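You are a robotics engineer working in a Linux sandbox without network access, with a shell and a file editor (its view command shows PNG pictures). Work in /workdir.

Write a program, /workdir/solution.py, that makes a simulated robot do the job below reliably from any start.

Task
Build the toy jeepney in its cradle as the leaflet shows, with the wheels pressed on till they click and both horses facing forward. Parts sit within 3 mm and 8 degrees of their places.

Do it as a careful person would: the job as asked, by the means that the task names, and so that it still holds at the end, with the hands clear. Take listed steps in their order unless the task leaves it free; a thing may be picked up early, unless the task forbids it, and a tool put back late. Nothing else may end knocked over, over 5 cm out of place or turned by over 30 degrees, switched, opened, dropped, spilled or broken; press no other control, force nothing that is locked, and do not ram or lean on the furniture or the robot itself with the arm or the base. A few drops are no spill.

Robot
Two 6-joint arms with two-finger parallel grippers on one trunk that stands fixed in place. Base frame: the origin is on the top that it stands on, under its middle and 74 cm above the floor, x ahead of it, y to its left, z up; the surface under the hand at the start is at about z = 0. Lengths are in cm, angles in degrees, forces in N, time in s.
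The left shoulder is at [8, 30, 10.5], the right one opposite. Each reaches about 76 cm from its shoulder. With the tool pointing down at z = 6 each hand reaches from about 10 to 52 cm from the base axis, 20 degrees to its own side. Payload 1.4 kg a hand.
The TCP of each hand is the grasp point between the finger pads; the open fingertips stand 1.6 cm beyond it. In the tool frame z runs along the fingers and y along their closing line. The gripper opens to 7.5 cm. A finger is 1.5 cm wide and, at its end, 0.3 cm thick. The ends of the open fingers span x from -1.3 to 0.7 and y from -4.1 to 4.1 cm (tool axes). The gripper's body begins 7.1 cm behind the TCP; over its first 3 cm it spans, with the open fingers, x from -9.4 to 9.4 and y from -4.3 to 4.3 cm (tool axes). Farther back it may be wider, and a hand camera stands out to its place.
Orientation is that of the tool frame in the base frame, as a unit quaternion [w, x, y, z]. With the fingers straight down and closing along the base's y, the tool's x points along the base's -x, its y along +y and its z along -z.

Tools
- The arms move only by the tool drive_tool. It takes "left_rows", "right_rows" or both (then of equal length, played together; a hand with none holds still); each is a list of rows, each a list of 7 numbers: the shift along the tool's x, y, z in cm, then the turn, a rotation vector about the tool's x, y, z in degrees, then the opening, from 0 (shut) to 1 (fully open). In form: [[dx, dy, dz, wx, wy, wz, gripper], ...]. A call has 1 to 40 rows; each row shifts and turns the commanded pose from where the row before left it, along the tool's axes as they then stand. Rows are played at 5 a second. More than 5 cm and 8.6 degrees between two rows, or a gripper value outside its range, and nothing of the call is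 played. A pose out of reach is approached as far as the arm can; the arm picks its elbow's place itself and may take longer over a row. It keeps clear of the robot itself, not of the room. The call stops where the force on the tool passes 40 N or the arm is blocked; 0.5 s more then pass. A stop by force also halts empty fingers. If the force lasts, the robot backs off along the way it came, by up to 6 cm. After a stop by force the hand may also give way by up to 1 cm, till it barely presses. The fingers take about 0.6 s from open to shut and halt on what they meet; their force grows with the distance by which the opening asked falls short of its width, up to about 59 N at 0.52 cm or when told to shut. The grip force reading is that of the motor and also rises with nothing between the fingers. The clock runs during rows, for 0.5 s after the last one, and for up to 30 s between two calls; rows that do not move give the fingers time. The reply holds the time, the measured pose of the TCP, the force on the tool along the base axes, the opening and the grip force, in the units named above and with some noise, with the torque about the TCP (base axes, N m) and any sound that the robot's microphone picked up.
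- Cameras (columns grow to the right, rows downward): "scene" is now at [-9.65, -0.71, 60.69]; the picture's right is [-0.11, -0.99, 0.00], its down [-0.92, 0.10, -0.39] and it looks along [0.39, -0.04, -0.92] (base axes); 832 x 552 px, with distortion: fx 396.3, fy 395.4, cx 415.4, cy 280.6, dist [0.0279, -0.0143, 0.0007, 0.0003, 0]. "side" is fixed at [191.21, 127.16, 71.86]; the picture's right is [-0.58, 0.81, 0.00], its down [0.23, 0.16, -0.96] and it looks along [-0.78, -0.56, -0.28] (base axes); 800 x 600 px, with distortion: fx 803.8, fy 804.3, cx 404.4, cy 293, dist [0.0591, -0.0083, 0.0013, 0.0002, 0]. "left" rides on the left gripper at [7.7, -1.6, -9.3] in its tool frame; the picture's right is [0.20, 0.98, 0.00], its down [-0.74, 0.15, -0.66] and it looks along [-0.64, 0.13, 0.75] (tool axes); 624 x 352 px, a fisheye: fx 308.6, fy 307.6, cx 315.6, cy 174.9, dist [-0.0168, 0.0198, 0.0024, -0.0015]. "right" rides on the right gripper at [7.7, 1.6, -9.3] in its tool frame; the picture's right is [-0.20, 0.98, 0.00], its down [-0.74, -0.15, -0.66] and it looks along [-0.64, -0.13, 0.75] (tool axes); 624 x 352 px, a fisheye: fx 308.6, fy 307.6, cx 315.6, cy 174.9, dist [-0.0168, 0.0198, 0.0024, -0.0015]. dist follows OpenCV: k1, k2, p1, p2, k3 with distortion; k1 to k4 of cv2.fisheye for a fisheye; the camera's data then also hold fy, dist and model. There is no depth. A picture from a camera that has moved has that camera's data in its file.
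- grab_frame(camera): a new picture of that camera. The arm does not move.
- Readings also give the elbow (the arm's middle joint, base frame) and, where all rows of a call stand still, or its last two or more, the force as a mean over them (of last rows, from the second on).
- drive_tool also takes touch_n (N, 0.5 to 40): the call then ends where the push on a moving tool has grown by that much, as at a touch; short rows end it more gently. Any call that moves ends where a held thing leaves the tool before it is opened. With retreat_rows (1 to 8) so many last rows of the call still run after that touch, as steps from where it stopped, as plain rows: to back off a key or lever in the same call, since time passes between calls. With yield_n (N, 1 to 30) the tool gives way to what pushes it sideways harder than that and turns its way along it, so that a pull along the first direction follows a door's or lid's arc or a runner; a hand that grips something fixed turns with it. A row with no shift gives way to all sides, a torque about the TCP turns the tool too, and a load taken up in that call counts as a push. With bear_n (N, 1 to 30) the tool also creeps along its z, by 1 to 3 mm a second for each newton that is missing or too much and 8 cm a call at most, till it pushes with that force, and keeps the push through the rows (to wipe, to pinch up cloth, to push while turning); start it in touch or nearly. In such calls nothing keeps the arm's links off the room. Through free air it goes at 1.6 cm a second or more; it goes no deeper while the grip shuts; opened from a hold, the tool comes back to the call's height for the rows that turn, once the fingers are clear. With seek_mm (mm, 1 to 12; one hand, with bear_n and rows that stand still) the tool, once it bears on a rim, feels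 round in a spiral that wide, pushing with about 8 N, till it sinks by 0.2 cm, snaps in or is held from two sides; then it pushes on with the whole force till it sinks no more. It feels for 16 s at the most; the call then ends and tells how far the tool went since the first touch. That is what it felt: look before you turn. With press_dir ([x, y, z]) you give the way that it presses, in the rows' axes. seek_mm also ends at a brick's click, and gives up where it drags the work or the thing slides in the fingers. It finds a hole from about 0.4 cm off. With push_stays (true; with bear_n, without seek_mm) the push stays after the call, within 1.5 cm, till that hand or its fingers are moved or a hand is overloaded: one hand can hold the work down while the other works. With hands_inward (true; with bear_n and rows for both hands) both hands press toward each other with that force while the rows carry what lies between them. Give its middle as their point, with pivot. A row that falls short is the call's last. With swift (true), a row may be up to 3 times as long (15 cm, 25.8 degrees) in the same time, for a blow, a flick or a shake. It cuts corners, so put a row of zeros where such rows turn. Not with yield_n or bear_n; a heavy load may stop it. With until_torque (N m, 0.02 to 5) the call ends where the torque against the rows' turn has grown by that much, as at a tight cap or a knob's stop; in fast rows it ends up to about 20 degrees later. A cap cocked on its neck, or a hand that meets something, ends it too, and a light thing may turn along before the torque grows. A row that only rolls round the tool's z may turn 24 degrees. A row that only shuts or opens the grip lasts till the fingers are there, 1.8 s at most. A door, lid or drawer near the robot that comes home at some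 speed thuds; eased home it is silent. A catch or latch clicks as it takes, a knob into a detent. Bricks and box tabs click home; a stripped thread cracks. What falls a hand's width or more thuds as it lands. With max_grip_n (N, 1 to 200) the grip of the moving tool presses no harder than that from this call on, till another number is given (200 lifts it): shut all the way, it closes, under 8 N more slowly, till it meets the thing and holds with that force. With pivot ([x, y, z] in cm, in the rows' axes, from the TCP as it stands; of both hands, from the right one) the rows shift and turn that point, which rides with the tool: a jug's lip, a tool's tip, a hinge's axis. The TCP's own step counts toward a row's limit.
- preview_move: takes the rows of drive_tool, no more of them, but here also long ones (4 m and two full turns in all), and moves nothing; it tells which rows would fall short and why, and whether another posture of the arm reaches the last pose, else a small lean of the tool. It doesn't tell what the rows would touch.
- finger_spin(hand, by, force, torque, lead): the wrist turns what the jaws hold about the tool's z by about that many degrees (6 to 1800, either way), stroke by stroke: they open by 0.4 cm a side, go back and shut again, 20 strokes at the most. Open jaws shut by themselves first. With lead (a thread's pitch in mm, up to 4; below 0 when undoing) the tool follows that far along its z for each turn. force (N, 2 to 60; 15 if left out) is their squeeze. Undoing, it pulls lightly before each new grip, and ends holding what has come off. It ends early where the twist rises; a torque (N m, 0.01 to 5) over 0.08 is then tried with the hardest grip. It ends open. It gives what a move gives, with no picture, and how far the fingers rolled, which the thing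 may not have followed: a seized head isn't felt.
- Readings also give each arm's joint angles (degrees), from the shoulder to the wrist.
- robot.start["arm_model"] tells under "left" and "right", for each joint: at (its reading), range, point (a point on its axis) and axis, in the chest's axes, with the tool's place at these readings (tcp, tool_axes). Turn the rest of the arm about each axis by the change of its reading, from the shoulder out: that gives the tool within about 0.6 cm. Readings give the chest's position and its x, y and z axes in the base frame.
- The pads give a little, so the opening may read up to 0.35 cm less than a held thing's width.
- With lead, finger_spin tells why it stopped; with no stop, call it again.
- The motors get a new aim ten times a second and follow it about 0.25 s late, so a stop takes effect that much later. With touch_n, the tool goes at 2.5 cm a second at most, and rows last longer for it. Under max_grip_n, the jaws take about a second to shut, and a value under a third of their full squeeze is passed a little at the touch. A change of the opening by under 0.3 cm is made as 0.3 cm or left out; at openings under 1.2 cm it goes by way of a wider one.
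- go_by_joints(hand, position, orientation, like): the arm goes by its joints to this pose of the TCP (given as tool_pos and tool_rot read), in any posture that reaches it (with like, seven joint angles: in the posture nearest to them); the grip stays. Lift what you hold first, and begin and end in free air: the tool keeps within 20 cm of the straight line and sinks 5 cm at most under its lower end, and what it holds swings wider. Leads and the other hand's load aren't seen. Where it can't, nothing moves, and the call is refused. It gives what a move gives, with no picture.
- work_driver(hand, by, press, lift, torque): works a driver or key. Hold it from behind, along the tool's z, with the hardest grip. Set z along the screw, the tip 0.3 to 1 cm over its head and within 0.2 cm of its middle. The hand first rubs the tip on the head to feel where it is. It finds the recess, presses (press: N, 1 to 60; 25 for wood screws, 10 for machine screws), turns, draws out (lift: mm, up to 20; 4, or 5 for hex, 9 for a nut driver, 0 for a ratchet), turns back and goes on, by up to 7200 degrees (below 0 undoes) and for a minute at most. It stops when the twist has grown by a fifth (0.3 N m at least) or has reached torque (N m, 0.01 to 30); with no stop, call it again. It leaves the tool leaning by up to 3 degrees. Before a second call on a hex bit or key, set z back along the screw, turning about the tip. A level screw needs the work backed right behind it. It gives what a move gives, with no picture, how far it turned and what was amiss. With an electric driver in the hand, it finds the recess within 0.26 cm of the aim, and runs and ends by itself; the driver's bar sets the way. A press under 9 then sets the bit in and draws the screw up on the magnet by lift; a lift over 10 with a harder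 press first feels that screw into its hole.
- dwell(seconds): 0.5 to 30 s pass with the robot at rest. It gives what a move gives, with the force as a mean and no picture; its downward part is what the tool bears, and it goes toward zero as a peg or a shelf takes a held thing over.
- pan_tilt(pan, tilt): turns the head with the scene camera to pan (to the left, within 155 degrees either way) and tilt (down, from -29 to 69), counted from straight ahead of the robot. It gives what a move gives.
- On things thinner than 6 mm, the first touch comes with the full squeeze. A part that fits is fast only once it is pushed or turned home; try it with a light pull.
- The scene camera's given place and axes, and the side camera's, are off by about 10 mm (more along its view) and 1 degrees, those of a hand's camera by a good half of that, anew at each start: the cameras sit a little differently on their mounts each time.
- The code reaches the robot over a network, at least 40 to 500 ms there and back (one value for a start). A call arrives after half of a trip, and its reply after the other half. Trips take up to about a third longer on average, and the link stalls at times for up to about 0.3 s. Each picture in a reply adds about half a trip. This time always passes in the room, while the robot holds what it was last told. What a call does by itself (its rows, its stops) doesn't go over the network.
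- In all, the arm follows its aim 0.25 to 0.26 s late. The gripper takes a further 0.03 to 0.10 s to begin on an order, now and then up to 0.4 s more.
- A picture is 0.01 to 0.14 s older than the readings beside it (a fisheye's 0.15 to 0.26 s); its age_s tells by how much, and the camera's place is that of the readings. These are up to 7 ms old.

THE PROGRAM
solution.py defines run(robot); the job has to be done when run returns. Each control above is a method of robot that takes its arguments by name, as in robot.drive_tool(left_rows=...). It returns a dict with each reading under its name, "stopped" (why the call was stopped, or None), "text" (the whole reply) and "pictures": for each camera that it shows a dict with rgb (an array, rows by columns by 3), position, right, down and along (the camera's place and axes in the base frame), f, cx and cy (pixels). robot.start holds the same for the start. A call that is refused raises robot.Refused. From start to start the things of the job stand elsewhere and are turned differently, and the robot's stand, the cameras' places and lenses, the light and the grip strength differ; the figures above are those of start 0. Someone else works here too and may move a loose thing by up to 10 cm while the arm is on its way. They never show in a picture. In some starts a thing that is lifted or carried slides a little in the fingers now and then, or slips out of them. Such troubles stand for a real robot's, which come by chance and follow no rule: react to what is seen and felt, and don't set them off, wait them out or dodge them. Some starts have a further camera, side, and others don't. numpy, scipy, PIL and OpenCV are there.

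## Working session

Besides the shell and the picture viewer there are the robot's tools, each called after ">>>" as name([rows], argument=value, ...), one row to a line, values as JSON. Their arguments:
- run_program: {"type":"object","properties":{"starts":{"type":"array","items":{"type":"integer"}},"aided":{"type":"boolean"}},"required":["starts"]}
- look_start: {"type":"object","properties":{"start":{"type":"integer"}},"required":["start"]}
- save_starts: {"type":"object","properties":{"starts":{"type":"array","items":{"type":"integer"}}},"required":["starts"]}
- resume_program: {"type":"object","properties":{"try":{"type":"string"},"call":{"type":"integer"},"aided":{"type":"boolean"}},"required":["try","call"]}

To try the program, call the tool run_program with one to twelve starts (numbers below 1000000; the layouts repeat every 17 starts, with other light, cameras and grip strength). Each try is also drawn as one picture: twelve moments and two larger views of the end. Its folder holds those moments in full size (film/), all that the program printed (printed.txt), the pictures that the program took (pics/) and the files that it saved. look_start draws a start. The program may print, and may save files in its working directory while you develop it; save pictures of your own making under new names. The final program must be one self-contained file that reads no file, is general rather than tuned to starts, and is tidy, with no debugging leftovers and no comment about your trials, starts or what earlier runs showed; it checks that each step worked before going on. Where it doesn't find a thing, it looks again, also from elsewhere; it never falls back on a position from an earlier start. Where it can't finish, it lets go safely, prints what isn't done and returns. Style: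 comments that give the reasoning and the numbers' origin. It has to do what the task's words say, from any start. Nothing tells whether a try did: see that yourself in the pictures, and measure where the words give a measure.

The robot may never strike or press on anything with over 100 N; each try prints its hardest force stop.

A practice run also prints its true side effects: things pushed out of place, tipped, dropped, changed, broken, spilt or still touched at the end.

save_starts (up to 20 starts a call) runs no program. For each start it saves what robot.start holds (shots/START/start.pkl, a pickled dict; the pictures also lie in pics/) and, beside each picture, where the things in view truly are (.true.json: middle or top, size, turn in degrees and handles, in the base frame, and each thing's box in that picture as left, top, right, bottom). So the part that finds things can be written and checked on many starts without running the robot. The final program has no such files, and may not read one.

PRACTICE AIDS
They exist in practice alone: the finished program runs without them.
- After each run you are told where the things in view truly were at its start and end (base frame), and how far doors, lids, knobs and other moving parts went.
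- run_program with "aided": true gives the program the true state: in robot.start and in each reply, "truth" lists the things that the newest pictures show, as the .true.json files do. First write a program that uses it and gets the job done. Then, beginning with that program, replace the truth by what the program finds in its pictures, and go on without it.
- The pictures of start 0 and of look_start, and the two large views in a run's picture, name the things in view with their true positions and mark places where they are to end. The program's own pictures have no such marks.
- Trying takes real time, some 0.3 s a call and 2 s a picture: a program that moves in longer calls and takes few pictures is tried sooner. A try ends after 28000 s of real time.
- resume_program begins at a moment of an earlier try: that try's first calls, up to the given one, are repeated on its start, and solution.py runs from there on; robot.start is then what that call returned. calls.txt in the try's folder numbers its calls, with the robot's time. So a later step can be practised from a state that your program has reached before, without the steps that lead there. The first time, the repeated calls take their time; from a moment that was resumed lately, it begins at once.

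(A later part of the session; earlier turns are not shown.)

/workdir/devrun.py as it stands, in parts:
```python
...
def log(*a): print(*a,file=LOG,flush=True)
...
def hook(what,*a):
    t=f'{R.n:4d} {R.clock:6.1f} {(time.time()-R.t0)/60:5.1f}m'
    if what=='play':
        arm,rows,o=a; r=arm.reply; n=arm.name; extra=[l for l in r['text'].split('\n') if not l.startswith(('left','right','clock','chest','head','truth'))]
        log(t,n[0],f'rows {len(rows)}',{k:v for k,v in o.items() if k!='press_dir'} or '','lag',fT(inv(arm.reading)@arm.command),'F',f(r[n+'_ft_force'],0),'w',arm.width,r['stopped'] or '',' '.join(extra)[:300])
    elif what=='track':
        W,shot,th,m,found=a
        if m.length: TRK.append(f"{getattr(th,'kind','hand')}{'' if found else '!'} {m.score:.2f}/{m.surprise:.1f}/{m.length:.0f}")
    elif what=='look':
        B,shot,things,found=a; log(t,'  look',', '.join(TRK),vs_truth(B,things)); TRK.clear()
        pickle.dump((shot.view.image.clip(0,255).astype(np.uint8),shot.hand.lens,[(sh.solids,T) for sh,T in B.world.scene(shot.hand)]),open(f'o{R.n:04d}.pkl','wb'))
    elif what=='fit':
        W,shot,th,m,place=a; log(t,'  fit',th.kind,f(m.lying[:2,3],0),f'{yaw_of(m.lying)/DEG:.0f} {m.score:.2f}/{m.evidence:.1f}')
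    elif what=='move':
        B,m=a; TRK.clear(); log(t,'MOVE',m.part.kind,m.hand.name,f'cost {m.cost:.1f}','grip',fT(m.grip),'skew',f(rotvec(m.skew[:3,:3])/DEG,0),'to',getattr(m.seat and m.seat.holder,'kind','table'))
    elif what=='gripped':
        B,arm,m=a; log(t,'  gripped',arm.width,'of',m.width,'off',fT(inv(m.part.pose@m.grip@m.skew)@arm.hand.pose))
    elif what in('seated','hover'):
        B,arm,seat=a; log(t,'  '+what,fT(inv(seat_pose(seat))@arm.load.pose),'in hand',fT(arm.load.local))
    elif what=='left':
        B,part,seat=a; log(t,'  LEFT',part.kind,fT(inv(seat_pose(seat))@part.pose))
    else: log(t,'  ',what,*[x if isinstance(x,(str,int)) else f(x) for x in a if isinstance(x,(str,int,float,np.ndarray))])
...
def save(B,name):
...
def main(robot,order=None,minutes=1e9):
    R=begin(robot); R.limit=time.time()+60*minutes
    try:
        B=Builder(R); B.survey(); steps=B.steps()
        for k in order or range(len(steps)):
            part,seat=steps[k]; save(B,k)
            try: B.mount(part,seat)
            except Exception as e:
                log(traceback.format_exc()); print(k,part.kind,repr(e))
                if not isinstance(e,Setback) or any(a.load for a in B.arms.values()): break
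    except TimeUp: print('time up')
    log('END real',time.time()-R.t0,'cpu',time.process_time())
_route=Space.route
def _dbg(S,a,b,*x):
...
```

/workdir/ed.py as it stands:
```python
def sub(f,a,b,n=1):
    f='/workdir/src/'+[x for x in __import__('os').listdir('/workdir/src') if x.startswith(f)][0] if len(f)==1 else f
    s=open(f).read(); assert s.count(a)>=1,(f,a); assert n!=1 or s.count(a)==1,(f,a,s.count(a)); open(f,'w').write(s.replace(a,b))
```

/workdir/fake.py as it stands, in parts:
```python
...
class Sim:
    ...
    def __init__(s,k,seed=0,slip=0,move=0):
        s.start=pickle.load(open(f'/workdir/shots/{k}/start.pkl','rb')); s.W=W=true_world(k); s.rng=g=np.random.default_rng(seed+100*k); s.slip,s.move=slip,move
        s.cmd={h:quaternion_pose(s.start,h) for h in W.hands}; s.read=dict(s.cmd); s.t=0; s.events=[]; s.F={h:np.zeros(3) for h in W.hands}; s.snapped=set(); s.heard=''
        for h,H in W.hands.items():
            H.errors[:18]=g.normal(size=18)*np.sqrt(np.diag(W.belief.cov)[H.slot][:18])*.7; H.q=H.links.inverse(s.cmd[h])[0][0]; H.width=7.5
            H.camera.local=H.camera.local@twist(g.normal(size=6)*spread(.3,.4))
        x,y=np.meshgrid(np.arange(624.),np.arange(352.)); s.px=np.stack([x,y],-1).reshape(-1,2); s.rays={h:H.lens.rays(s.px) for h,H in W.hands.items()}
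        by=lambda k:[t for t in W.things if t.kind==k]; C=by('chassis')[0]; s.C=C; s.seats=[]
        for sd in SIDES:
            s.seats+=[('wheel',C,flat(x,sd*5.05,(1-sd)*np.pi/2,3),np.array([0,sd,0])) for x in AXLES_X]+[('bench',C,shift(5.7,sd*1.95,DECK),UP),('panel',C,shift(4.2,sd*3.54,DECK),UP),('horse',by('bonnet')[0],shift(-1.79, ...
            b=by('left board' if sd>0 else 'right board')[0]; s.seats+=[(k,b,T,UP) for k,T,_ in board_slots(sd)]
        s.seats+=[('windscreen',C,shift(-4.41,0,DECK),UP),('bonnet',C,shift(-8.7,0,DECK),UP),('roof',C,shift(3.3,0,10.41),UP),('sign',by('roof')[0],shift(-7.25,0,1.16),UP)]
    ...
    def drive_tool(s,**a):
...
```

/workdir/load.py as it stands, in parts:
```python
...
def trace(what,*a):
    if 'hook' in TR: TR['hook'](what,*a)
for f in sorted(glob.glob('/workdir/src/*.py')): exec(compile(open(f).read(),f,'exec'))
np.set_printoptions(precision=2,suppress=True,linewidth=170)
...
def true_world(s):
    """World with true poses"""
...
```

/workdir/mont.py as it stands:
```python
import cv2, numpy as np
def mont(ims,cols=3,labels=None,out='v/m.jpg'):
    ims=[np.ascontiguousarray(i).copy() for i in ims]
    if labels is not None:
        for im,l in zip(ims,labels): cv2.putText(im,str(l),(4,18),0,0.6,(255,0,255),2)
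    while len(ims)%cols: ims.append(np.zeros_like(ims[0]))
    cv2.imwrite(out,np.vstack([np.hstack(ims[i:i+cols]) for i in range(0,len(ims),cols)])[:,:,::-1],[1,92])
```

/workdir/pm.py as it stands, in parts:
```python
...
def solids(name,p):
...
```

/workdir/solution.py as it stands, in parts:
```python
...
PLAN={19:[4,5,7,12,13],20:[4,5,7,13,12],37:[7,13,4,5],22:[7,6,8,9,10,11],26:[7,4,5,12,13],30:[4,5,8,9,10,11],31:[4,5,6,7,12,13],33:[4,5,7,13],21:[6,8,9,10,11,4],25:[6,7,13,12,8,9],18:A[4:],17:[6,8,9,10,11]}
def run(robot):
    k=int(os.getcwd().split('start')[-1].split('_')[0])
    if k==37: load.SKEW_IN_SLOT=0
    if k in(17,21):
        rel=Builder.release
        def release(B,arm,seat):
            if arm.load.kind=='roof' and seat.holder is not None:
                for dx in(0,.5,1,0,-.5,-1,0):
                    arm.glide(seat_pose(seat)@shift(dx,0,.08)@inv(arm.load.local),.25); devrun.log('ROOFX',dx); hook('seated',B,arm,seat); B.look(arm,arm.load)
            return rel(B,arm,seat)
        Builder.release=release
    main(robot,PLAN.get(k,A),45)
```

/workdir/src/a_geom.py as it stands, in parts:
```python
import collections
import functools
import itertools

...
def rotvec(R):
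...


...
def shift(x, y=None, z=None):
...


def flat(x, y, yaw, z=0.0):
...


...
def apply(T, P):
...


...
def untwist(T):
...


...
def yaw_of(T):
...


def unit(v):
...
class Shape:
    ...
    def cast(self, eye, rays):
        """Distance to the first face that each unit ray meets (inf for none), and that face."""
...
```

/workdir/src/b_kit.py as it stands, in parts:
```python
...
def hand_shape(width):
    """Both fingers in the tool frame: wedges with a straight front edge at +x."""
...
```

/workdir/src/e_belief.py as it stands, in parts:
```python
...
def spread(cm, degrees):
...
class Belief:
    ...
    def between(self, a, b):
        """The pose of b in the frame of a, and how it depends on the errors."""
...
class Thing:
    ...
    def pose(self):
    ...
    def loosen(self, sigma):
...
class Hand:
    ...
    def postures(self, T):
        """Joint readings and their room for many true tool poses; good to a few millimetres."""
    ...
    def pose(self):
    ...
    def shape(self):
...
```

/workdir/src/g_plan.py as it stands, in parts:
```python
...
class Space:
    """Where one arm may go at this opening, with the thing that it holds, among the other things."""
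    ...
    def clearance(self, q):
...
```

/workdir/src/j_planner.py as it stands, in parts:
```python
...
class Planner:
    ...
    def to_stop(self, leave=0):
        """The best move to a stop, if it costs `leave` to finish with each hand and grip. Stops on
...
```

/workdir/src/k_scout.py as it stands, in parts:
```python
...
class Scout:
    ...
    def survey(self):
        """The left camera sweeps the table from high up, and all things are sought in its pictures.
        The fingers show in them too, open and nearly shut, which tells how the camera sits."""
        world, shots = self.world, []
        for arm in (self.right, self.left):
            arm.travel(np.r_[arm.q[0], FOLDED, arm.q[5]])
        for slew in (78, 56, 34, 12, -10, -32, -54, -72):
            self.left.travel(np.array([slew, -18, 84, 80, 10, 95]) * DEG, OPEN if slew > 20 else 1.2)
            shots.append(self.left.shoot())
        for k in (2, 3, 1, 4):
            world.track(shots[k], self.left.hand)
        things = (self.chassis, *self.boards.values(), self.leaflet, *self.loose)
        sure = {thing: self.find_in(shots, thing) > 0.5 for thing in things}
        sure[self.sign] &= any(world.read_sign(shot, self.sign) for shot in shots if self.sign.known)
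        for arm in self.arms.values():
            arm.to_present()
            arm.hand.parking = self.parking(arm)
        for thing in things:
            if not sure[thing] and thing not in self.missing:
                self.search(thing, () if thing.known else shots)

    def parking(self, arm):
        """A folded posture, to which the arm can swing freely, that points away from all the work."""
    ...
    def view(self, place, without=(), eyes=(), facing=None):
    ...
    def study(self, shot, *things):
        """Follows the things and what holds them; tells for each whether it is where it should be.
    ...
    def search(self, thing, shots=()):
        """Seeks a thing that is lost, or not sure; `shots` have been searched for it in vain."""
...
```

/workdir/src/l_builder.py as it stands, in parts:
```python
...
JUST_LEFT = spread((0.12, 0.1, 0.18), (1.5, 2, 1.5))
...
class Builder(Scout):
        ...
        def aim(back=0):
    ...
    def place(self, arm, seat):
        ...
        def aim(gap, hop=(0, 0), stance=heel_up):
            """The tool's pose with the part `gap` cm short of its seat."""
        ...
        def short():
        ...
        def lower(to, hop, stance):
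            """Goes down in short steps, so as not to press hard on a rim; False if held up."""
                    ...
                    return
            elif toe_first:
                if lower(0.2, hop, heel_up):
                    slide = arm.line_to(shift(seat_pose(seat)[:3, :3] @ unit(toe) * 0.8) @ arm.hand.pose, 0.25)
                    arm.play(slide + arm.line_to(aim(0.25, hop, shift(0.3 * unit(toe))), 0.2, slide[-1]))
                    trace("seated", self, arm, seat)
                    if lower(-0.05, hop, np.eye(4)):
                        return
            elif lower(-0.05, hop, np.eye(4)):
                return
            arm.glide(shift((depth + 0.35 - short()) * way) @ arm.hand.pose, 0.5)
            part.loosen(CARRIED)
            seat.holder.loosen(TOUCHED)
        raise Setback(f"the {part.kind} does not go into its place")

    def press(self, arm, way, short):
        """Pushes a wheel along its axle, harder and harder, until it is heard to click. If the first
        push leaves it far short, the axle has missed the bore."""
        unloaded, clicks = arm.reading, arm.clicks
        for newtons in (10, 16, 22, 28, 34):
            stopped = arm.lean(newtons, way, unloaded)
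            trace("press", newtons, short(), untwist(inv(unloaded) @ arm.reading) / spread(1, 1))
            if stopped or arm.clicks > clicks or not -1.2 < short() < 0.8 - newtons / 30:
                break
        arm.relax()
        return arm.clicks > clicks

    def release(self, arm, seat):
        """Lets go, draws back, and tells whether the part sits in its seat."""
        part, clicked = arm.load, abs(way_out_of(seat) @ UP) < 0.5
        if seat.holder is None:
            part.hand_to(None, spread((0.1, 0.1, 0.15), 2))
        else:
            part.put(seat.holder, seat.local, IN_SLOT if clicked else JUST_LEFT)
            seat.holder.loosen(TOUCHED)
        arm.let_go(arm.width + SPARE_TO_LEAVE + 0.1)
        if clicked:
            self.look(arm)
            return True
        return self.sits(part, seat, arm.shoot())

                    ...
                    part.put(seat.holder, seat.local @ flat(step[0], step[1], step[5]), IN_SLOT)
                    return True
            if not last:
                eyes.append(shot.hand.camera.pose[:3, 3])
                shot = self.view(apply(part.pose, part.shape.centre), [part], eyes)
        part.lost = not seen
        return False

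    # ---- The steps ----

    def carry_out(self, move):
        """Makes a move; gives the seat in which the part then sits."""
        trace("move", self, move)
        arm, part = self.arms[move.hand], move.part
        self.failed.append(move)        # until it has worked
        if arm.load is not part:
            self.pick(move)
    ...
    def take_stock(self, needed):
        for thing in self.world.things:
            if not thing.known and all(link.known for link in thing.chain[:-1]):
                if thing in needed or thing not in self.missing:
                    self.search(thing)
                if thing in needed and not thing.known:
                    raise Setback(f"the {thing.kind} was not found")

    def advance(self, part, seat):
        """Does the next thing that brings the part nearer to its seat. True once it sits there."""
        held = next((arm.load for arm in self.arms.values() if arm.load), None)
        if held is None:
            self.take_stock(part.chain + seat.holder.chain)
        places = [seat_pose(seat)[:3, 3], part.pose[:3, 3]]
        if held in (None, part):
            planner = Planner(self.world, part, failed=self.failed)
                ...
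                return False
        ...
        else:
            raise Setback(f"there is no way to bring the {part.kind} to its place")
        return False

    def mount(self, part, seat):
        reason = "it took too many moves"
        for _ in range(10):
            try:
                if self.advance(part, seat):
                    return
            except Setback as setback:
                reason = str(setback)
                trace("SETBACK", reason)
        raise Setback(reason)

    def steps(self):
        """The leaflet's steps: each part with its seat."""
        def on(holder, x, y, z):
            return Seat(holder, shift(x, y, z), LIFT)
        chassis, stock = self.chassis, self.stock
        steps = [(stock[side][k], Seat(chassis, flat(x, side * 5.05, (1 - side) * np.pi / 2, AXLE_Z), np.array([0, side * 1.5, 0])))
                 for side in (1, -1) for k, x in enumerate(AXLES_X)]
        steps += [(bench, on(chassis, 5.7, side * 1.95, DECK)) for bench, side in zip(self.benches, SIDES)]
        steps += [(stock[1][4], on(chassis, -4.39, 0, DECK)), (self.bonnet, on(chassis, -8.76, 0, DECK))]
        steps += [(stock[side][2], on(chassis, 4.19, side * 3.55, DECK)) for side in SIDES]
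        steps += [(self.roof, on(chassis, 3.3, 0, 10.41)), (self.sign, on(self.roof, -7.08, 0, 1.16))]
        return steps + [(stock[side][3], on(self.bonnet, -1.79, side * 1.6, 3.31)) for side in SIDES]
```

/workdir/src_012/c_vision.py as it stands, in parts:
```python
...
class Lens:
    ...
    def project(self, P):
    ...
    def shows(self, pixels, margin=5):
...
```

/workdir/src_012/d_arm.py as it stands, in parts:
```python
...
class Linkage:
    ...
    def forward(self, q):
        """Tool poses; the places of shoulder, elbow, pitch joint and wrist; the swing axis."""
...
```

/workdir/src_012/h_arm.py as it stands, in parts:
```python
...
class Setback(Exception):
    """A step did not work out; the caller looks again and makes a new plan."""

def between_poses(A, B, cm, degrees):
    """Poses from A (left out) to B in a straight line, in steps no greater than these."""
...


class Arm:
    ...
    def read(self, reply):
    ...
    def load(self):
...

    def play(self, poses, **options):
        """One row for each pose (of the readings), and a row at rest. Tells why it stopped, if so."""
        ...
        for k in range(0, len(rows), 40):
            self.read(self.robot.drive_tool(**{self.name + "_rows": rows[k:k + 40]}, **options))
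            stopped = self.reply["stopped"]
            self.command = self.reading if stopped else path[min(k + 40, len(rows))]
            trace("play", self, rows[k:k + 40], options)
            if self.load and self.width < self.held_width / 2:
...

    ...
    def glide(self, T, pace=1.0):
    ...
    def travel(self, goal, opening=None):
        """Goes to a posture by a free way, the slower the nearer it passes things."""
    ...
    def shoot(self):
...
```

```bash
cd /workdir; cat > /tmp/e5.py <<'EOF'
import sys; sys.path.insert(0,'/workdir')
from ed import sub
sub('a','import collections\n','import collections\nimport contextlib\n')
sub('l','''            elif lower(-0.05, hop, np.eye(4)):
                return
''','''            elif lower(-0.05, hop, np.eye(4)):
                self.centre(arm, aim(short() + 0.1, hop))
                trace("seated", self, arm, seat)
                return
''')
sub('l','''    def press(self, arm, way, short):
''','''    def centre(self, arm, T):
        """On its way down, friction leads the arm up to 2 mm aside. That is made up before letting go:
        nothing stops the roof lengthwise, and the play of parts that sit on other parts adds up."""
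        for _ in range(5):
            middle = apply(arm.load.local, arm.load.shape.centre)
            if np.linalg.norm((apply(T, middle) - apply(arm.hand.pose, middle))[:2]) > 0.07:
                arm.glide(T, 0.2)

    def press(self, arm, way, short):
''')
s=open('/workdir/src/l_builder.py').read()
a=s.index('        return self.sits(part, seat, arm.shoot())'); b=s.index('    # ---- The steps ----')
s=s[:a]+'''        sits = self.sits(part, seat, arm.shoot())
        part.lost |= sits is None
        return sits

    def sits(self, part, seat, shot):
        """Whether the part is in its seat with all its foot down; None if no picture tells. A long
        part may rest on a rim with one end, 0.74 cm up; if this picture can't rule that out, others
        are taken. The roof's place along the body shows only from the side, and has to be within
        half the tolerance, as it carries the sign."""
        foot, verdicts, eyes = np.vstack(part.shape.solids[0][:2])[::2] * (1, 1, 0), [], []
        is_roof = part is self.roof and seat.holder is not None
        for k in range(3):
            verdicts.append(self.study(shot, part)[part])
            trace("left", self, part, seat)
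            if any(verdicts) and seat.holder is None:
                return True
            if any(verdicts) and k >= is_roof:
                T, rows = self.world.belief.between(seat.holder, part)
                step, off = untwist(inv(seat.local) @ T), np.abs(apply(inv(seat.local) @ T, foot) - foot)
                heights = np.c_[np.tile(UP, (len(foot), 1)), np.cross(foot, UP)] @ rows
                doubt = 1.5 * np.sqrt(self.world.belief.doubt(heights).diagonal()) * (k < 2)
                trace("corners", off[:, 2], doubt, off[:, :2].max(0))
                if (off[:, 2] + doubt).max() < 0.37 and off[:, :2].mean(0).max() < 0.27 and abs(step[0]) * is_roof < 0.14:
                    part.put(seat.holder, seat.local @ flat(step[0], step[1], step[5]), IN_SLOT)
                    return True
            if k < 2:
                eyes.append(shot.hand.camera.pose[:3, 3])
                shot = self.view(apply(part.pose, part.shape.centre), [part], eyes, part.pose[:3, 1] if is_roof else None)
        part.lost = not any(verdicts) and verdicts.count(False) > 1
        return False if any(verdicts) or part.lost else None

'''+s[b:]
a=s.index('    def mount(self, part, seat):'); b=s.index('    def steps(self):')
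s=s[:a]+'''    def mount(self, part, seat):
        """Gives up after many tries, or when no plan is found thrice, with a fresh look in between."""
        reason, impasses = "it took too many moves", 0
        for _ in range(18):
            try:
                if self.advance(part, seat):
                    return
            except Setback as setback:
                reason = str(setback)
                trace("SETBACK", reason)
                impasses += isinstance(setback, Impasse)
                if impasses == 3:
                    break
        raise Setback(reason)

    def make_good(self, part, seat):
        """Looks at a mounted part again, and sets it right if a later step has disturbed it."""
        part.loosen(JUST_LEFT)
        if self.sits(part, seat, self.view(apply(part.pose, part.shape.centre), [part])) is False:
            self.mount(part, seat)

    def clear_hands(self):
        """Sets down what is still held, and parks the arms."""
        for arm, _ in itertools.product(self.arms.values(), range(3)):
            with contextlib.suppress(Setback):
                move = arm.load and Planner(self.world, arm.load).to_stop()
                if move and np.isfinite(move.cost):
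                    self.carry_out(move)
                if np.abs(arm.q - arm.hand.parking).max() > 0.1:
                    arm.travel(arm.hand.parking)

'''+s[b:]
s+='''

def run(robot):
    builder = Builder(robot)
    steps = builder.steps()
    # The last four parts sit loosely on top, where the hand goes on working: they are checked again.
    todo = [(builder.mount, *step) for step in steps] + [(builder.make_good, *step) for step in steps[-4:]]
    builder.survey()
    try:
        while todo:
            action, part, seat = todo[0]
            trace("step", builder, len(steps) + 4 - len(todo))
            action(part, seat)
            todo.pop(0)
        print("The jeepney is built.")
    except Setback as setback:
        left = [part.kind for action, part, _ in todo if action == builder.mount] or [todo[0][1].kind]
        print(f"Stopped, as {setback}. Not in place: {', '.join(left)}.")
    builder.clear_hands()
'''
open('/workdir/src/l_builder.py','w').write(s)
sub('l','''        else:
            raise Setback(f"there is no way to bring the {part.kind} to its place")
''','''        else:
            part.lost = held is None
            raise Impasse(f"there is no way to bring the {part.kind} to its place")
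''')
sub('l','''                    raise Setback(f"the {thing.kind} was not found")''','''                    raise Impasse(f"the {thing.kind} was not found")''')
sub('h','''def between_poses(''','''class Impasse(Setback):
    """There is no plan to be made."""


def between_poses(''')
sub('h','''            self.read(self.robot.drive_tool(**{self.name + "_rows": rows[k:k + 40]}, **options))
''','''            try:
                self.read(self.robot.drive_tool(**{self.name + "_rows": rows[k:k + 40]}))
            except self.robot.Refused as refusal:
                raise Setback(f"a move was refused ({refusal})") from refusal
''')
sub('h','def play(self, poses, **options):','def play(self, poses):')
sub('h','trace("play", self, rows[k:k + 40], options)','trace("play", self, rows[k:k + 40], {})')
sub('k','''        for arm in (self.right, self.left):
            arm.travel(np.r_[arm.q[0], FOLDED, arm.q[5]])
        for slew in (78, 56, 34, 12, -10, -32, -54, -72):
            self.left.travel(np.array([slew, -18, 84, 80, 10, 95]) * DEG, OPEN if slew > 20 else 1.2)
            shots.append(self.left.shoot())
''','''        for arm in (self.right, self.left):
            with contextlib.suppress(Setback):
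                arm.travel(np.r_[arm.q[0], FOLDED, arm.q[5]])
        for slew in (78, 56, 34, 12, -10, -32, -54, -72):
            with contextlib.suppress(Setback):
                self.left.travel(np.array([slew, -18, 84, 80, 10, 95]) * DEG, OPEN if slew > 20 else 1.2)
            shots.append(self.left.shoot())
''')
sub('k','''            if not sure[thing] and thing not in self.missing:
                self.search(thing, () if thing.known else shots)
''','''            if not sure[thing] and thing not in self.missing:
                with contextlib.suppress(Setback):
                    self.search(thing, () if thing.known else shots)
''')
# dev harness
sub('/workdir/devrun.py','''    elif what=='left':''','''    elif what=='step':
        B,k=a; save(B,k)
        if k in AT: AT[k](B)
    elif what=='left':''')
sub('/workdir/devrun.py','TRK=[]\n','TRK=[]; AT={}\n')
sub('/workdir/devrun.py','''    try:
        B=Builder(R); B.survey(); steps=B.steps()
        for k in order or range(len(steps)):
            part,seat=steps[k]; save(B,k)
''','''    try:
        if order is None: load.run(R)
        else: B=Builder(R); B.survey(); steps=B.steps()
        for k in order or ():
            if callable(k): k(B); continue
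            part,seat=steps[k]; save(B,k)
''')
sub('/workdir/devrun.py',"    except TimeUp: print('time up')\n","    except TimeUp: print('time up')\n    except Exception: log(traceback.format_exc()); print(traceback.format_exc())\n")
EOF
python /tmp/e5.py; cat > build.py <<'EOF'
"""src/*.py -> one self-contained file without the trace lines"""
import glob,re,sys,ast
text=''.join(open(f).read() for f in sorted(glob.glob('/workdir/src/*.py')))
text=re.sub(r'^ *trace\(.*\)\n','',text,flags=re.M); ast.parse(text); assert 'trace("' not in text
open(sys.argv[1] if len(sys.argv)>1 else '/workdir/solution.py','w').write(text); print(text.count('\n'),'lines; longest',max(map(len,text.split('\n'))))
EOF
python build.py /tmp/sol.py; python -m pyflakes /tmp/sol.py 2>&1 | head; cat fake.py | cut -c1-250
```

```text
2258 lines; longest 133
python3.13: No module named pyflakes
# rendering fake robot, for logic bugs only
from devrun import *
import devrun
RGB={TABLE:(182,200,184),BLACK:(30,30,32),CHROME:(170,172,176),WOOD:(200,160,105),RED:(190,40,40),YELLOW:(225,190,50),BLUE:(45,75,170),GREEN:(40,130,70),ANY:(120,120,120),FINGER:(40,40,42),PAPER:(225,215,195),LIGHT:(200,200,200),CREAM:(225,190,50)}
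RGB=np.array([RGB[k] for k in range(13)],float)
BACK={v:k for k,v in NAMES.items()}
class Sim:
    class Refused(Exception): pass
    def __init__(s,k,seed=0,slip=0,move=0):
        s.start=pickle.load(open(f'/workdir/shots/{k}/start.pkl','rb')); s.W=W=true_world(k); s.rng=g=np.random.default_rng(seed+100*k); s.slip,s.move=slip,move
        s.cmd={h:quaternion_pose(s.start,h) for h in W.hands}; s.read=dict(s.cmd); s.t=0; s.events=[]; s.F={h:np.zeros(3) for h in W.hands}; s.snapped=set(); s.heard=''
        for h,H in W.hands.items():
            H.errors[:18]=g.normal(size=18)*np.sqrt(np.diag(W.belief.cov)[H.slot][:18])*.7; H.q=H.links.inverse(s.cmd[h])[0][0]; H.width=7.5
            H.camera.local=H.camera.local@twist(g.normal(size=6)*spread(.3,.4))
        x,y=np.meshgrid(np.arange(624.),np.arange(352.)); s.px=np.stack([x,y],-1).reshape(-1,2); s.rays={h:H.lens.rays(s.px) for h,H in W.hands.items()}
        by=lambda k:[t for t in W.things if t.kind==k]; C=by('chassis')[0]; s.C=C; s.seats=[]
        for sd in SIDES:
            s.seats+=[('wheel',C,flat(x,sd*5.05,(1-sd)*np.pi/2,3),np.array([0,sd,0])) for x in AXLES_X]+[('bench',C,shift(5.7,sd*1.95,DECK),UP),('panel',C,shift(4.2,sd*3.54,DECK),UP),('horse',by('bonnet')[0],shift(-1.79,sd*1.6,3.31),UP)]
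            b=by('left board' if sd>0 else 'right board')[0]; s.seats+=[(k,b,T,UP) for k,T,_ in board_slots(sd)]
        s.seats+=[('windscreen',C,shift(-4.41,0,DECK),UP),('bonnet',C,shift(-8.7,0,DECK),UP),('roof',C,shift(3.3,0,10.41),UP),('sign',by('roof')[0],shift(-7.25,0,1.16),UP)]
    def ev(s,*a): m=' '.join(map(str,a)); s.events.append(f'{s.t:.0f}:'+m); log('   SIM',m)
    def held(s,H): return next((t for t in s.W.things if t.holder is H),None)
    def near_seat(s,p,P):
        for k,h,L,way in s.seats:
            if k!=p.kind: continue
            S=h.pose@L; w=h.pose[:3,:3]@way; d=(P-S)[:3,3]; gap=d@w; lat=np.linalg.norm(d-gap*w)
            if k=='panel' and lat<1: lat=abs(d@S[:3,1]); gap-=7.4*abs(P[2,0])*(abs(P[2,0])<.2)
            if lat<.8 and -1.5<gap<(1.05 if way[2]==0 else .8): return h,L,w,gap,lat
    def drop(s,p,why):
        P=p.pose; m=apply(P,p.shape.centre); p.holder=None; g=s.rng
        for r in range(200):
            turn=RESTS[p.kind][g.integers(len(RESTS[p.kind]))]; T=flat(*(m[:2]+g.normal(size=2)*(1+r/10)),g.uniform(0,7))@resting(p.kind,turn); sk=apply(T,p.shape.skin)
            if gaps(sk,np.zeros(len(sk)),s.W.bodies([p])).min()>.2: break
        p.local=T; s.ev(why,p.kind,turn)
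    def row(s,h,r):
        H=s.W.hands[h]; s.cmd[h]=T=s.cmd[h]@twist(np.r_[r[:3],np.array(r[3:6])*DEG]); p=s.held(H); s.F[h]=np.zeros(3)
        if np.abs(r[:6]).max()>1e-4: s.lag=twist(s.rng.normal(size=6)*spread(.03,.1))
        T=T@s.lag; (q,),(room,)=H.links.inverse(T)
        if room<-.1 and s.t>getattr(s,'lim',-9)+8: s.lim=s.t; s.ev('LIMIT',f'{room:.2f}')
        if p:
            if getattr(p,'touch',None):
                T0,w,axle,fl=p.touch; push=-(apply(T,PAD)-apply(T0,PAD))@w
                if push>0:
                    s.F[h]=w*push*(4 if axle else 25)
                    if axle and fl==.25 and push*4>14 and p not in s.snapped: s.snapped.add(p); s.heard='heard: snap'; T0=shift(-.25*w)@T0; p.touch=(T0,w,axle,0)
                    T=T0; (q,),_=H.links.inverse(T)
                else: p.touch=None
            ns=None if getattr(p,'touch',None) else s.near_seat(p,H.pose_at(q)@p.local)
            if ns:
                hh,L,w,gap,lat=ns; axle=abs(w[2])<.5; floor=(1.0 if axle else .75) if lat>(.25 if axle else .2) and not getattr(p,'inside',0) else (.25 if axle and p not in s.snapped else 0)
                p.inside=floor<.5
                if gap<floor:
                    push=(floor-gap); T=shift(push*w)@T; s.F[h]=w*push*(4 if axle else 25); (q,),_=H.links.inverse(T); p.touch=(T,w,axle,floor)
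            elif not getattr(p,'touch',None): p.inside=0
        elif H.width<.3:
            tips=np.array([(x,y,1.6) for x in(-.68,.54) for y in(-.29,.29)]); X=H.pose_at(q)
            for t in s.W.things:
                if t.kind in FACES and t.holder is None:
                    tp=apply(X,tips); tp=tp[tp[:,2].argmin()]; d=t.shape.cast(apply(inv(t.pose),tp+10*UP),-t.pose[2:3,:3])[0][0]
                    if getattr(t,'under',None) is not None and tp[2]<t.under[2]: t.local=shift((tp-t.under)*(1,1,0))@t.local; t.under[:2]=tp[:2]
                    elif d<10: t.under=tp+(10-d)*UP
                    else: t.under=None
                    if t.under is not None: T=shift((t.under[2]-tp[2])*UP)@T; (q,),_=H.links.inverse(T)
        H.q=q; s.read[h]=T; want=r[6]*7.5
        if p:
            if want>H.width+.1:
                P=p.pose; ns=s.near_seat(p,P)
                if ns and (ns[4]<.3 or p in s.snapped):
                    hh,L=ns[:2]; E=inv(hh.pose@L)@P; p.holder=hh; p.local=L if p.kind=='wheel' and E[1,1]>0 else L@flat(0,0,np.pi*(E[0,0]<0 if p.kind!='wheel' else 1))
                elif apply(P,p.shape.a)[:,2].min()<.4:
                    k=np.abs(P[2,:3]).argmax(); n=P[:3,k]*np.sign(P[2,k]); Rm=rot(np.cross(n,UP))@P[:3,:3]; p.holder=None; p.local=pose(Rm,(*P[:2,3],-(p.shape.a@Rm[2]).min()))
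                else: s.drop(p,'LET FALL')
                H.width=want
            elif s.slip and s.rng.random()<s.slip and not getattr(p,'inside',0): s.drop(p,'slip'); H.width=0
        else:
            if want<H.width-.3:
                X=H.pose
                for t in s.W.things:
                    if t.kind in FACES and t.holder not in s.W.hands.values():
                        L=inv(t.pose)@X; d=[min(t.shape.cast(apply(L,PAD+o+(0,sd*H.width/2,0)),-sd*L[None,:3,1])[0][0] for o in np.array([(0,0,0),(.4,0,.4),(-.4,0,.4),(0,0,-.8),(-1,0,-.8)])) for sd in SIDES]
                        if max(d)<H.width and H.width-sum(d)>want:
                            want=H.width-sum(d); Lc=shift(0,(d[1]-d[0])/2,0)@inv(L)
                            if t.kind!='wheel':
                                k=np.abs(Lc[1,:3]).argmax(); n=Lc[:3,k]*np.sign(Lc[1,k]); a=np.cross(n,[0,1,0]); a=unit(a)*np.arcsin(np.linalg.norm(a)); Lc=shift(PAD)@pose(rot(a))@shift(-PAD)@Lc; want=min((f[1] for f in FACES[t.kind]),key=lambda w:ab
                            t.holder=H; t.local=Lc; t.inside=1; t.touch=None; break
            H.width=want
        p=s.held(H); c,rad=arm_balls(H,q[None],H.width); near=[t for t in s.W.things if t is not p]
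        if np.abs(r[:6]).max()>1e-3:
            if p: c=np.concatenate([c,apply(p.pose,p.shape.skin)[None]],1); rad=np.r_[rad,np.full(len(p.shape.skin),-.25)]
            for t in near:
                g=gaps(c[0],rad,[(t.shape,t.pose)]).min()
                if g<-.2 and s.t>getattr(t,'hit',-9)+8: t.hit=s.t; s.ev('HIT',t.kind,f'{g:.1f}')
        if s.move and s.rng.random()<s.move:
            c=[t for t in s.W.things if t.holder is None and t.kind in FACES and np.linalg.norm(t.pose[:3,3]-H.pose[:3,3])>20]
            if c:
                t=c[s.rng.integers(len(c))]; T=shift(*s.rng.uniform(-7,7,2),0)@t.local@flat(0,0,s.rng.normal()*.3*(t.local[2,2]>.9)); sk=apply(T,t.shape.skin)
                if gaps(sk,np.zeros(len(sk)),s.W.bodies([t])).min()>1 and np.linalg.norm(T[:3,3]-H.links.foot)<55: t.local=T; s.ev('moved',t.kind)
    lag=np.eye(4)
    def truth(s): return [dict(name=BACK.get(t.kind,'parts board'),centre=[*(apply(t.pose,t.shape.centre) if t.kind!='chassis' else [*t.pose[:2,3],3.8])],yaw=yaw_of(t.pose)/DEG) for t in s.W.things]
    def drive_tool(s,**a):
        s.heard=''
        for h in s.cmd:
            for r in a.get(h+'_rows',[]):
                assert np.linalg.norm(r[:3])<=5 and np.linalg.norm(r[3:6])<=8.6; s.row(h,r); s.t+=.2
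        s.t+=.7; o={'stopped':None,'clock':s.t,'text':s.heard}
        for h,T in s.read.items(): o.update({h+'_tool_pos':T[:3,3],h+'_tool_rot':np.roll(Rotation.from_matrix(T[:3,:3]).as_quat(),1),h+'_width':round(s.W.hands[h].width,2),h+'_ft_force':s.F[h]})
        return o
    def grab_frame(s,camera):
        H=s.W.hands[camera]; rays=s.rays[camera]; sc=s.W.scene(H); out=[]; Rm=H.camera.pose[:3,:3]
        for part in np.array_split(rays,8):
            d,who,col,n=cast(sc,part); sh=np.where(who<0,1,.68+.32*np.abs(n@Rm.T@unit(np.array([.35,.2,.9])))); out.append(RGB[col]*sh[:,None])
        im=cv2.GaussianBlur(np.vstack(out).reshape(352,624,3),(0,0),.8)+s.rng.normal(size=(352,624,3))*2; s.t+=.5
        return {'text':'taken','truth':s.truth(),'pictures':{camera:dict(s.start['pictures'][camera],rgb=im.clip(0,255).astype(np.uint8))}}
    def report(s):
        bad=[k for k,h,L,w in s.seats if not h.kind.endswith('board') and not any(t.holder is h and t.kind==k and np.abs(t.local-L)[:3,3].max()<.1 and (k in LOOK_ALIKE_TURNED and k!='panel' and k!='windscreen' or np.abs(t.local-L).max()<.1) for t in 
        return 'OK' if not bad else 'MISSING '+','.join(bad)
if __name__=='__main__':
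    o=dict(a.split('=') for a in sys.argv[1:] if '=' in a)
    for k in [int(a) for a in sys.argv[1:] if '=' not in a]:
        d=f'/tmp/fk/{k}'; os.system(f'rm -rf {d}; mkdir -p {d}'); os.chdir(d); S=Sim(k%17,k//17,float(o.get('slip',0)),float(o.get('move',0))); t0=time.time()
        try: main(S,eval(o.get('steps','None')))
        except Exception: traceback.print_exc()
        import resource
        print(k,S.report(),f'{time.time()-t0:.0f}s robot {S.t:.0f}s rss {resource.getrusage(0).ru_maxrss//1024}MB',' | '.join(S.events)[:600],flush=True)
```

```bash
cd /workdir; sed -i 's/turn=RESTS\[p.kind\]\[g.integers(len(RESTS\[p.kind\]))\]/RS=[(0,0,0)]+TUMBLED.get(p.kind,[]); turn=RS[g.integers(len(RS))]/; s/shift(-7.25,0,1.16)/shift(-7.08,0,1.16)/; s/shift(-8.7,0,DECK)/shift(-8.76,0,DECK)/; s/for f in FACES\[t.kind\])/for f in FACES[t.kind]+EDGES.get(t.kind,[]))/' fake.py
export OMP_NUM_THREADS=1 OPENBLAS_NUM_THREADS=1; nohup python fake.py 13 > /tmp/f13.txt 2>&1 &
cat > leaf.py <<'EOF'
# dev: close views of the leaflet's drawings
from load import *
def closeups(W,hand,L,n=3,seed=0):
    rng=np.random.default_rng(seed); up=unit(np.array([14.95,0,26.5])); out=[]; space=Space(W,hand,OPEN,other_parked=True)
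    for y,u,hy,hu in((-13.5,5.2,6.3,3),(0,5.2,5,3.8),(-5,13.5,4,3.5)):
        c=apply(L,np.array([-9.65,y,0])+u*up); P=np.array([c+L[:3,:3]@(a*hy*np.array([0,1,0])+b*hu*up) for a in(-1,0,1) for b in(-1,0,1)]); nrm=L[:3,:3]@np.array([-up[2],0,up[0]])
        N=150000; q=np.c_[np.full(N,np.arctan2(*(c-hand.links.foot)[1::-1])),np.zeros(N),np.full(N,np.pi/2),rng.uniform(0,110,N)*DEG,rng.uniform(-50,50,N)*DEG,rng.uniform(-120,120,N)*DEG]
        C=hand.links.forward(q)[0]@hand.camera.local; aim=unit(np.c_[rng.normal(0,.2,N),rng.normal(-.25,.1,N),np.ones(N)]); s=np.einsum('nij,nj->ni',C[:,:3,:3],aim); d=rng.uniform(11,24,N); C[:,:3,3]=c-d[:,None]*s
        q,room=hand.postures(C@inv(hand.camera.local)); S=np.einsum('nji,npj->npi',C[:,:3,:3],P-C[:,None,:3,3]); px=hand.lens.project(S)
        ok=(room>.05)&hand.lens.shows(px,12).all(1)&(s@nrm<-.6); score=np.linalg.norm(px[:,1]-px[:,7],axis=1)**.7*np.linalg.norm(px[:,3]-px[:,5],axis=1)**.3; got=[]
        i=np.flatnonzero(ok); i=i[np.argsort(-score[i])]; i=np.concatenate([j[space.clearance(q[j])>1.5] for j in np.array_split(i,len(i)//500+1)])
        for k in i:
            if np.all(cast([(hand_shape(7.5),inv(hand.camera.local))],unit(S[k]))[1]<0):
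                got.append(q[k]); print(y,round(d[k],1),score[k].round(),(q[k]/DEG).round())
                if len(got)==n: break
        out+=got
    return out
if __name__=='__main__':
    W=true_world(int(sys.argv[1]))
    for H in W.hands.values(): H.parking=np.r_[(-1 if H.name=='right' else 1)*1.8,FOLDED,0]
    L=[t for t in W.things if t.kind=='leaflet'][0].pose; print(L[:3,3],yaw_of(L)/DEG); closeups(W,W.hands['left'],L,2)
EOF
for k in 10 0 7; do python leaf.py $k; done; cat /tmp/f13.txt
```

```text
[59.1 33.   0. ] 0.0
-13.5 15.0 199.0 [-17.   9. 115.   4.   3.  -1.]
-13.5 15.0 198.0 [-19.  17. 101.  24.  16.  -7.]
0 15.5 179.0 [ 2. 17. 99. 31. 14.  7.]
0 15.8 174.0 [ -7.  16. 106.  25.  15.  27.]
-5 11.8 177.0 [  7.   9. 122. -15. -55.  42.]
-5 13.2 156.0 [ -5.   6. 137. -49.   0.  10.]
[ 43.5 -23.8   0. ] -44.0
-13.5 14.8 200.0 [-75.  42.  71.  20.  37. -22.]
-13.5 15.0 197.0 [-73.  39.  80.   0.   3. -10.]
0 14.4 185.0 [-64.  31.  96.  -6.  21.  -4.]
0 15.4 179.0 [-56.  42.  64.  39.   8. -14.]
-5 13.8 160.0 [-67.  36.  77.   0.  22.   5.]
-5 13.8 155.0 [-68.  33.  93. -26.  26.   8.]
[64.1 23.   0. ] 0.0
-13.5 14.0 210.0 [-30.  27.  96.   4.  27.  -2.]
-13.5 14.4 204.0 [-29.  25. 100.   2.  25.  -3.]
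0 15.4 179.0 [ -7.  25.  91.  29.   8. -14.]
0 15.4 178.0 [ -2.  25.  95.  26.  -5. -28.]
-5 13.9 159.0 [-18.  18. 106. -13.  10.   5.]
-5 14.5 159.0 [-15.  25.  81.  22.   8.   1.]
```

```bash
cd /workdir; export OMP_NUM_THREADS=1 OPENBLAS_NUM_THREADS=1; cat > solution.py <<'EOF'
import sys,os; sys.path.insert(0,'/workdir')
os.environ['OMP_NUM_THREADS']=os.environ['OPENBLAS_NUM_THREADS']='1'
import devrun,load
from devrun import *
cv2.setNumThreads(1)
def leaflet(B):
    import leaf
    L=flat(64.1,23,0); B.leaflet.put(None,L,spread(.3,.3)); arm=B.use(B.left.hand)
    for q in leaf.closeups(B.world,arm.hand,L,3):
        try: arm.travel(q,OPEN); devrun.log('LEAF',devrun.R.n); arm.shoot()
        except Setback: pass
def run(robot):
    k=int(os.getcwd().split('start')[-1].split('_')[0])
    if k==41: devrun.AT[0]=leaflet
    main(robot,None,80)
EOF
timeout 570 python fake.py 3; cat /tmp/f13.txt; grep -c . /tmp/fk/13/log.txt; grep "SETBACK\|Trace" /tmp/fk/{3,13}/log.txt | head
```

```text
Stopped, as there is no way to bring the horse to its place. Not in place: horse.
3 MISSING horse 330s robot 578s rss 292MB 220:HIT bench -0.9 | 284:HIT bench -1.1
The jeepney is built.
13 OK 265s robot 549s rss 285MB 137:HIT bench -0.7 | 156:HIT bench -0.5 | 204:HIT bench -1.0
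570
/tmp/fk/3/log.txt: 169  248.4   2.6m    SETBACK the fingers did not close on the bench
/tmp/fk/3/log.txt: 389  564.8   5.4m    SETBACK there is no way to bring the horse to its place
/tmp/fk/3/log.txt: 391  571.2   5.4m    SETBACK there is no way to bring the horse to its place
/tmp/fk/3/log.txt: 393  572.8   5.5m    SETBACK there is no way to bring the horse to its place
/tmp/fk/13/log.txt: 118  157.7   1.6m    SETBACK the fingers did not close on the bench
```

```bash
cd /workdir; export OMP_NUM_THREADS=1 OPENBLAS_NUM_THREADS=1; cat > t41.py <<'EOF'
from load import *
def f(v,n=1): return ' '.join(f'{x:.{n}f}' for x in np.ravel(v))
for s in map(int,sys.argv[1:]):
    W=true_world(s)
    for H in W.hands.values(): H.parking=np.r_[(-1 if H.name=='right' else 1)*1.8,FOLDED,0]
    H=W.hands['left']; horse=[t for t in W.things if t.kind=='horse' and t.holder.kind=='left board'][0]; b=horse.holder; T0=b.local
    W.things=[t for t in W.things if t is horse or t.kind not in FACES]
    u=unit((H.links.foot-horse.pose[:3,3])*(1,1,0)); print(s,'r',np.linalg.norm((H.links.foot-horse.pose[:3,3])[:2]).round(1),'to arm in board frame',u@T0[:3,:3])
    for yaw in(0,-10,10):
        out=[]
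        for d in(-1.5,0,1.5,3,4.5):
            b.local=shift(d*u)@T0@flat(0,0,yaw*DEG); P=Planner(W,horse); k=P.take[0].argmin(); X=horse.pose@P.grips.pose[k]
            out.append(f'{d}: {P.take[0,k]:.1f} t{np.degrees(np.arccos(-X[2,2])):.0f} sk{np.linalg.norm(rotvec(P.skew[0,k][:3,:3]))/DEG:.0f}')
        print('  yaw',yaw,' | '.join(out),flush=True)
EOF
(python t41.py 3 16 > /tmp/a.txt 2>&1 &  python t41.py 8 2 > /tmp/b.txt 2>&1; wait); cat /tmp/a.txt /tmp/b.txt; python - <<'EOF'
from load import *
for s in range(17):
    W=true_world(s); F=[h.links.foot for h in W.hands.values()]
    print(s,[(t.kind[:3],round(float(np.linalg.norm((t.pose[:3,3]-F[0])[:2])))) for t in W.things if t.holder is not None and t.kind in('horse','windscreen','panel') and np.linalg.norm((t.pose[:3,3]-F[0])[:2])>52],end='; ')
EOF
```

```text
3 r 61.0 to arm in board frame [-0.67 -0.75  0.  ]
  yaw 0 -1.5: 9.5 t40 sk13 | 0: 5.2 t30 sk16 | 1.5: 4.7 t30 sk8 | 3: 2.9 t30 sk8 | 4.5: 1.5 t30 sk0
  yaw -10 -1.5: 6.1 t30 sk16 | 0: 4.9 t30 sk16 | 1.5: 2.9 t30 sk8 | 3: 1.3 t30 sk0 | 4.5: 0.7 t30 sk0
  yaw 10 -1.5: 5.4 t40 sk16 | 0: 5.2 t40 sk16 | 1.5: 4.9 t30 sk16 | 3: 3.9 t30 sk8 | 4.5: 2.8 t30 sk8
16 r 60.0 to arm in board frame [-0.72 -0.69  0.  ]
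  yaw 0 -1.5: 1.9 t50 sk0 | 0: 3.1 t40 sk8 | 1.5: 1.4 t40 sk0 | 3: 1.1 t40 sk0 | 4.5: 1.1 t30 sk0
  yaw -10 -1.5: 2.3 t40 sk0 | 0: 1.2 t40 sk0 | 1.5: 1.1 t40 sk0 | 3: 1.0 t30 sk0 | 4.5: 0.7 t30 sk0
  yaw 10 -1.5: 3.9 t50 sk8 | 0: 3.6 t50 sk8 | 1.5: 1.8 t50 sk0 | 3: 1.9 t40 sk0 | 4.5: 1.1 t40 sk0
8 r 63.1 to arm in board frame [-0.82 -0.57  0.  ]
  yaw 0 -1.5: 6.0 t50 sk16 | 0: 5.6 t40 sk8 | 1.5: 5.0 t30 sk8 | 3: 3.5 t40 sk0 | 4.5: 2.3 t30 sk0
  yaw -10 -1.5: 5.3 t50 sk8 | 0: 5.2 t40 sk16 | 1.5: 4.7 t40 sk8 | 3: 4.8 t30 sk16 | 4.5: 3.1 t30 sk8
  yaw 10 -1.5: 9.0 t40 sk17 | 0: 6.5 t50 sk16 | 1.5: 5.0 t30 sk16 | 3: 4.1 t40 sk8 | 4.5: 2.9 t30 sk8
2 r 58.5 to arm in board frame [-0.74 -0.67  0.  ]
  yaw 0 -1.5: 1.6 t50 sk0 | 0: 1.6 t40 sk0 | 1.5: 1.1 t40 sk0 | 3: 1.1 t40 sk0 | 4.5: 0.7 t30 sk0
  yaw -10 -1.5: 1.3 t40 sk0 | 0: 1.1 t40 sk0 | 1.5: 1.1 t40 sk0 | 3: 0.7 t30 sk0 | 4.5: 0.7 t30 sk0
  yaw 10 -1.5: 2.8 t40 sk0 | 0: 1.9 t50 sk0 | 1.5: 1.6 t50 sk0 | 3: 1.2 t40 sk0 | 4.5: 1.1 t40 sk0
0 [('hor', 57)]; 1 []; 2 [('hor', 59), ('win', 54)]; 3 [('pan', 52), ('hor', 61), ('win', 55)]; 4 [('hor', 59), ('win', 54)]; 5 [('hor', 55)]; 6 []; 7 []; 8 [('pan', 52), ('hor', 63), ('win', 59)]; 9 [('hor', 58), ('win', 52)]; 10 []; 11 [('hor', 57), ('win', 52)]; 12 []; 13 [('hor', 55)]; 14 [('hor', 53), ('hor', 56)]; 15 [('hor', 56)]; 16 [('hor', 60), ('win', 55)]; 
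```

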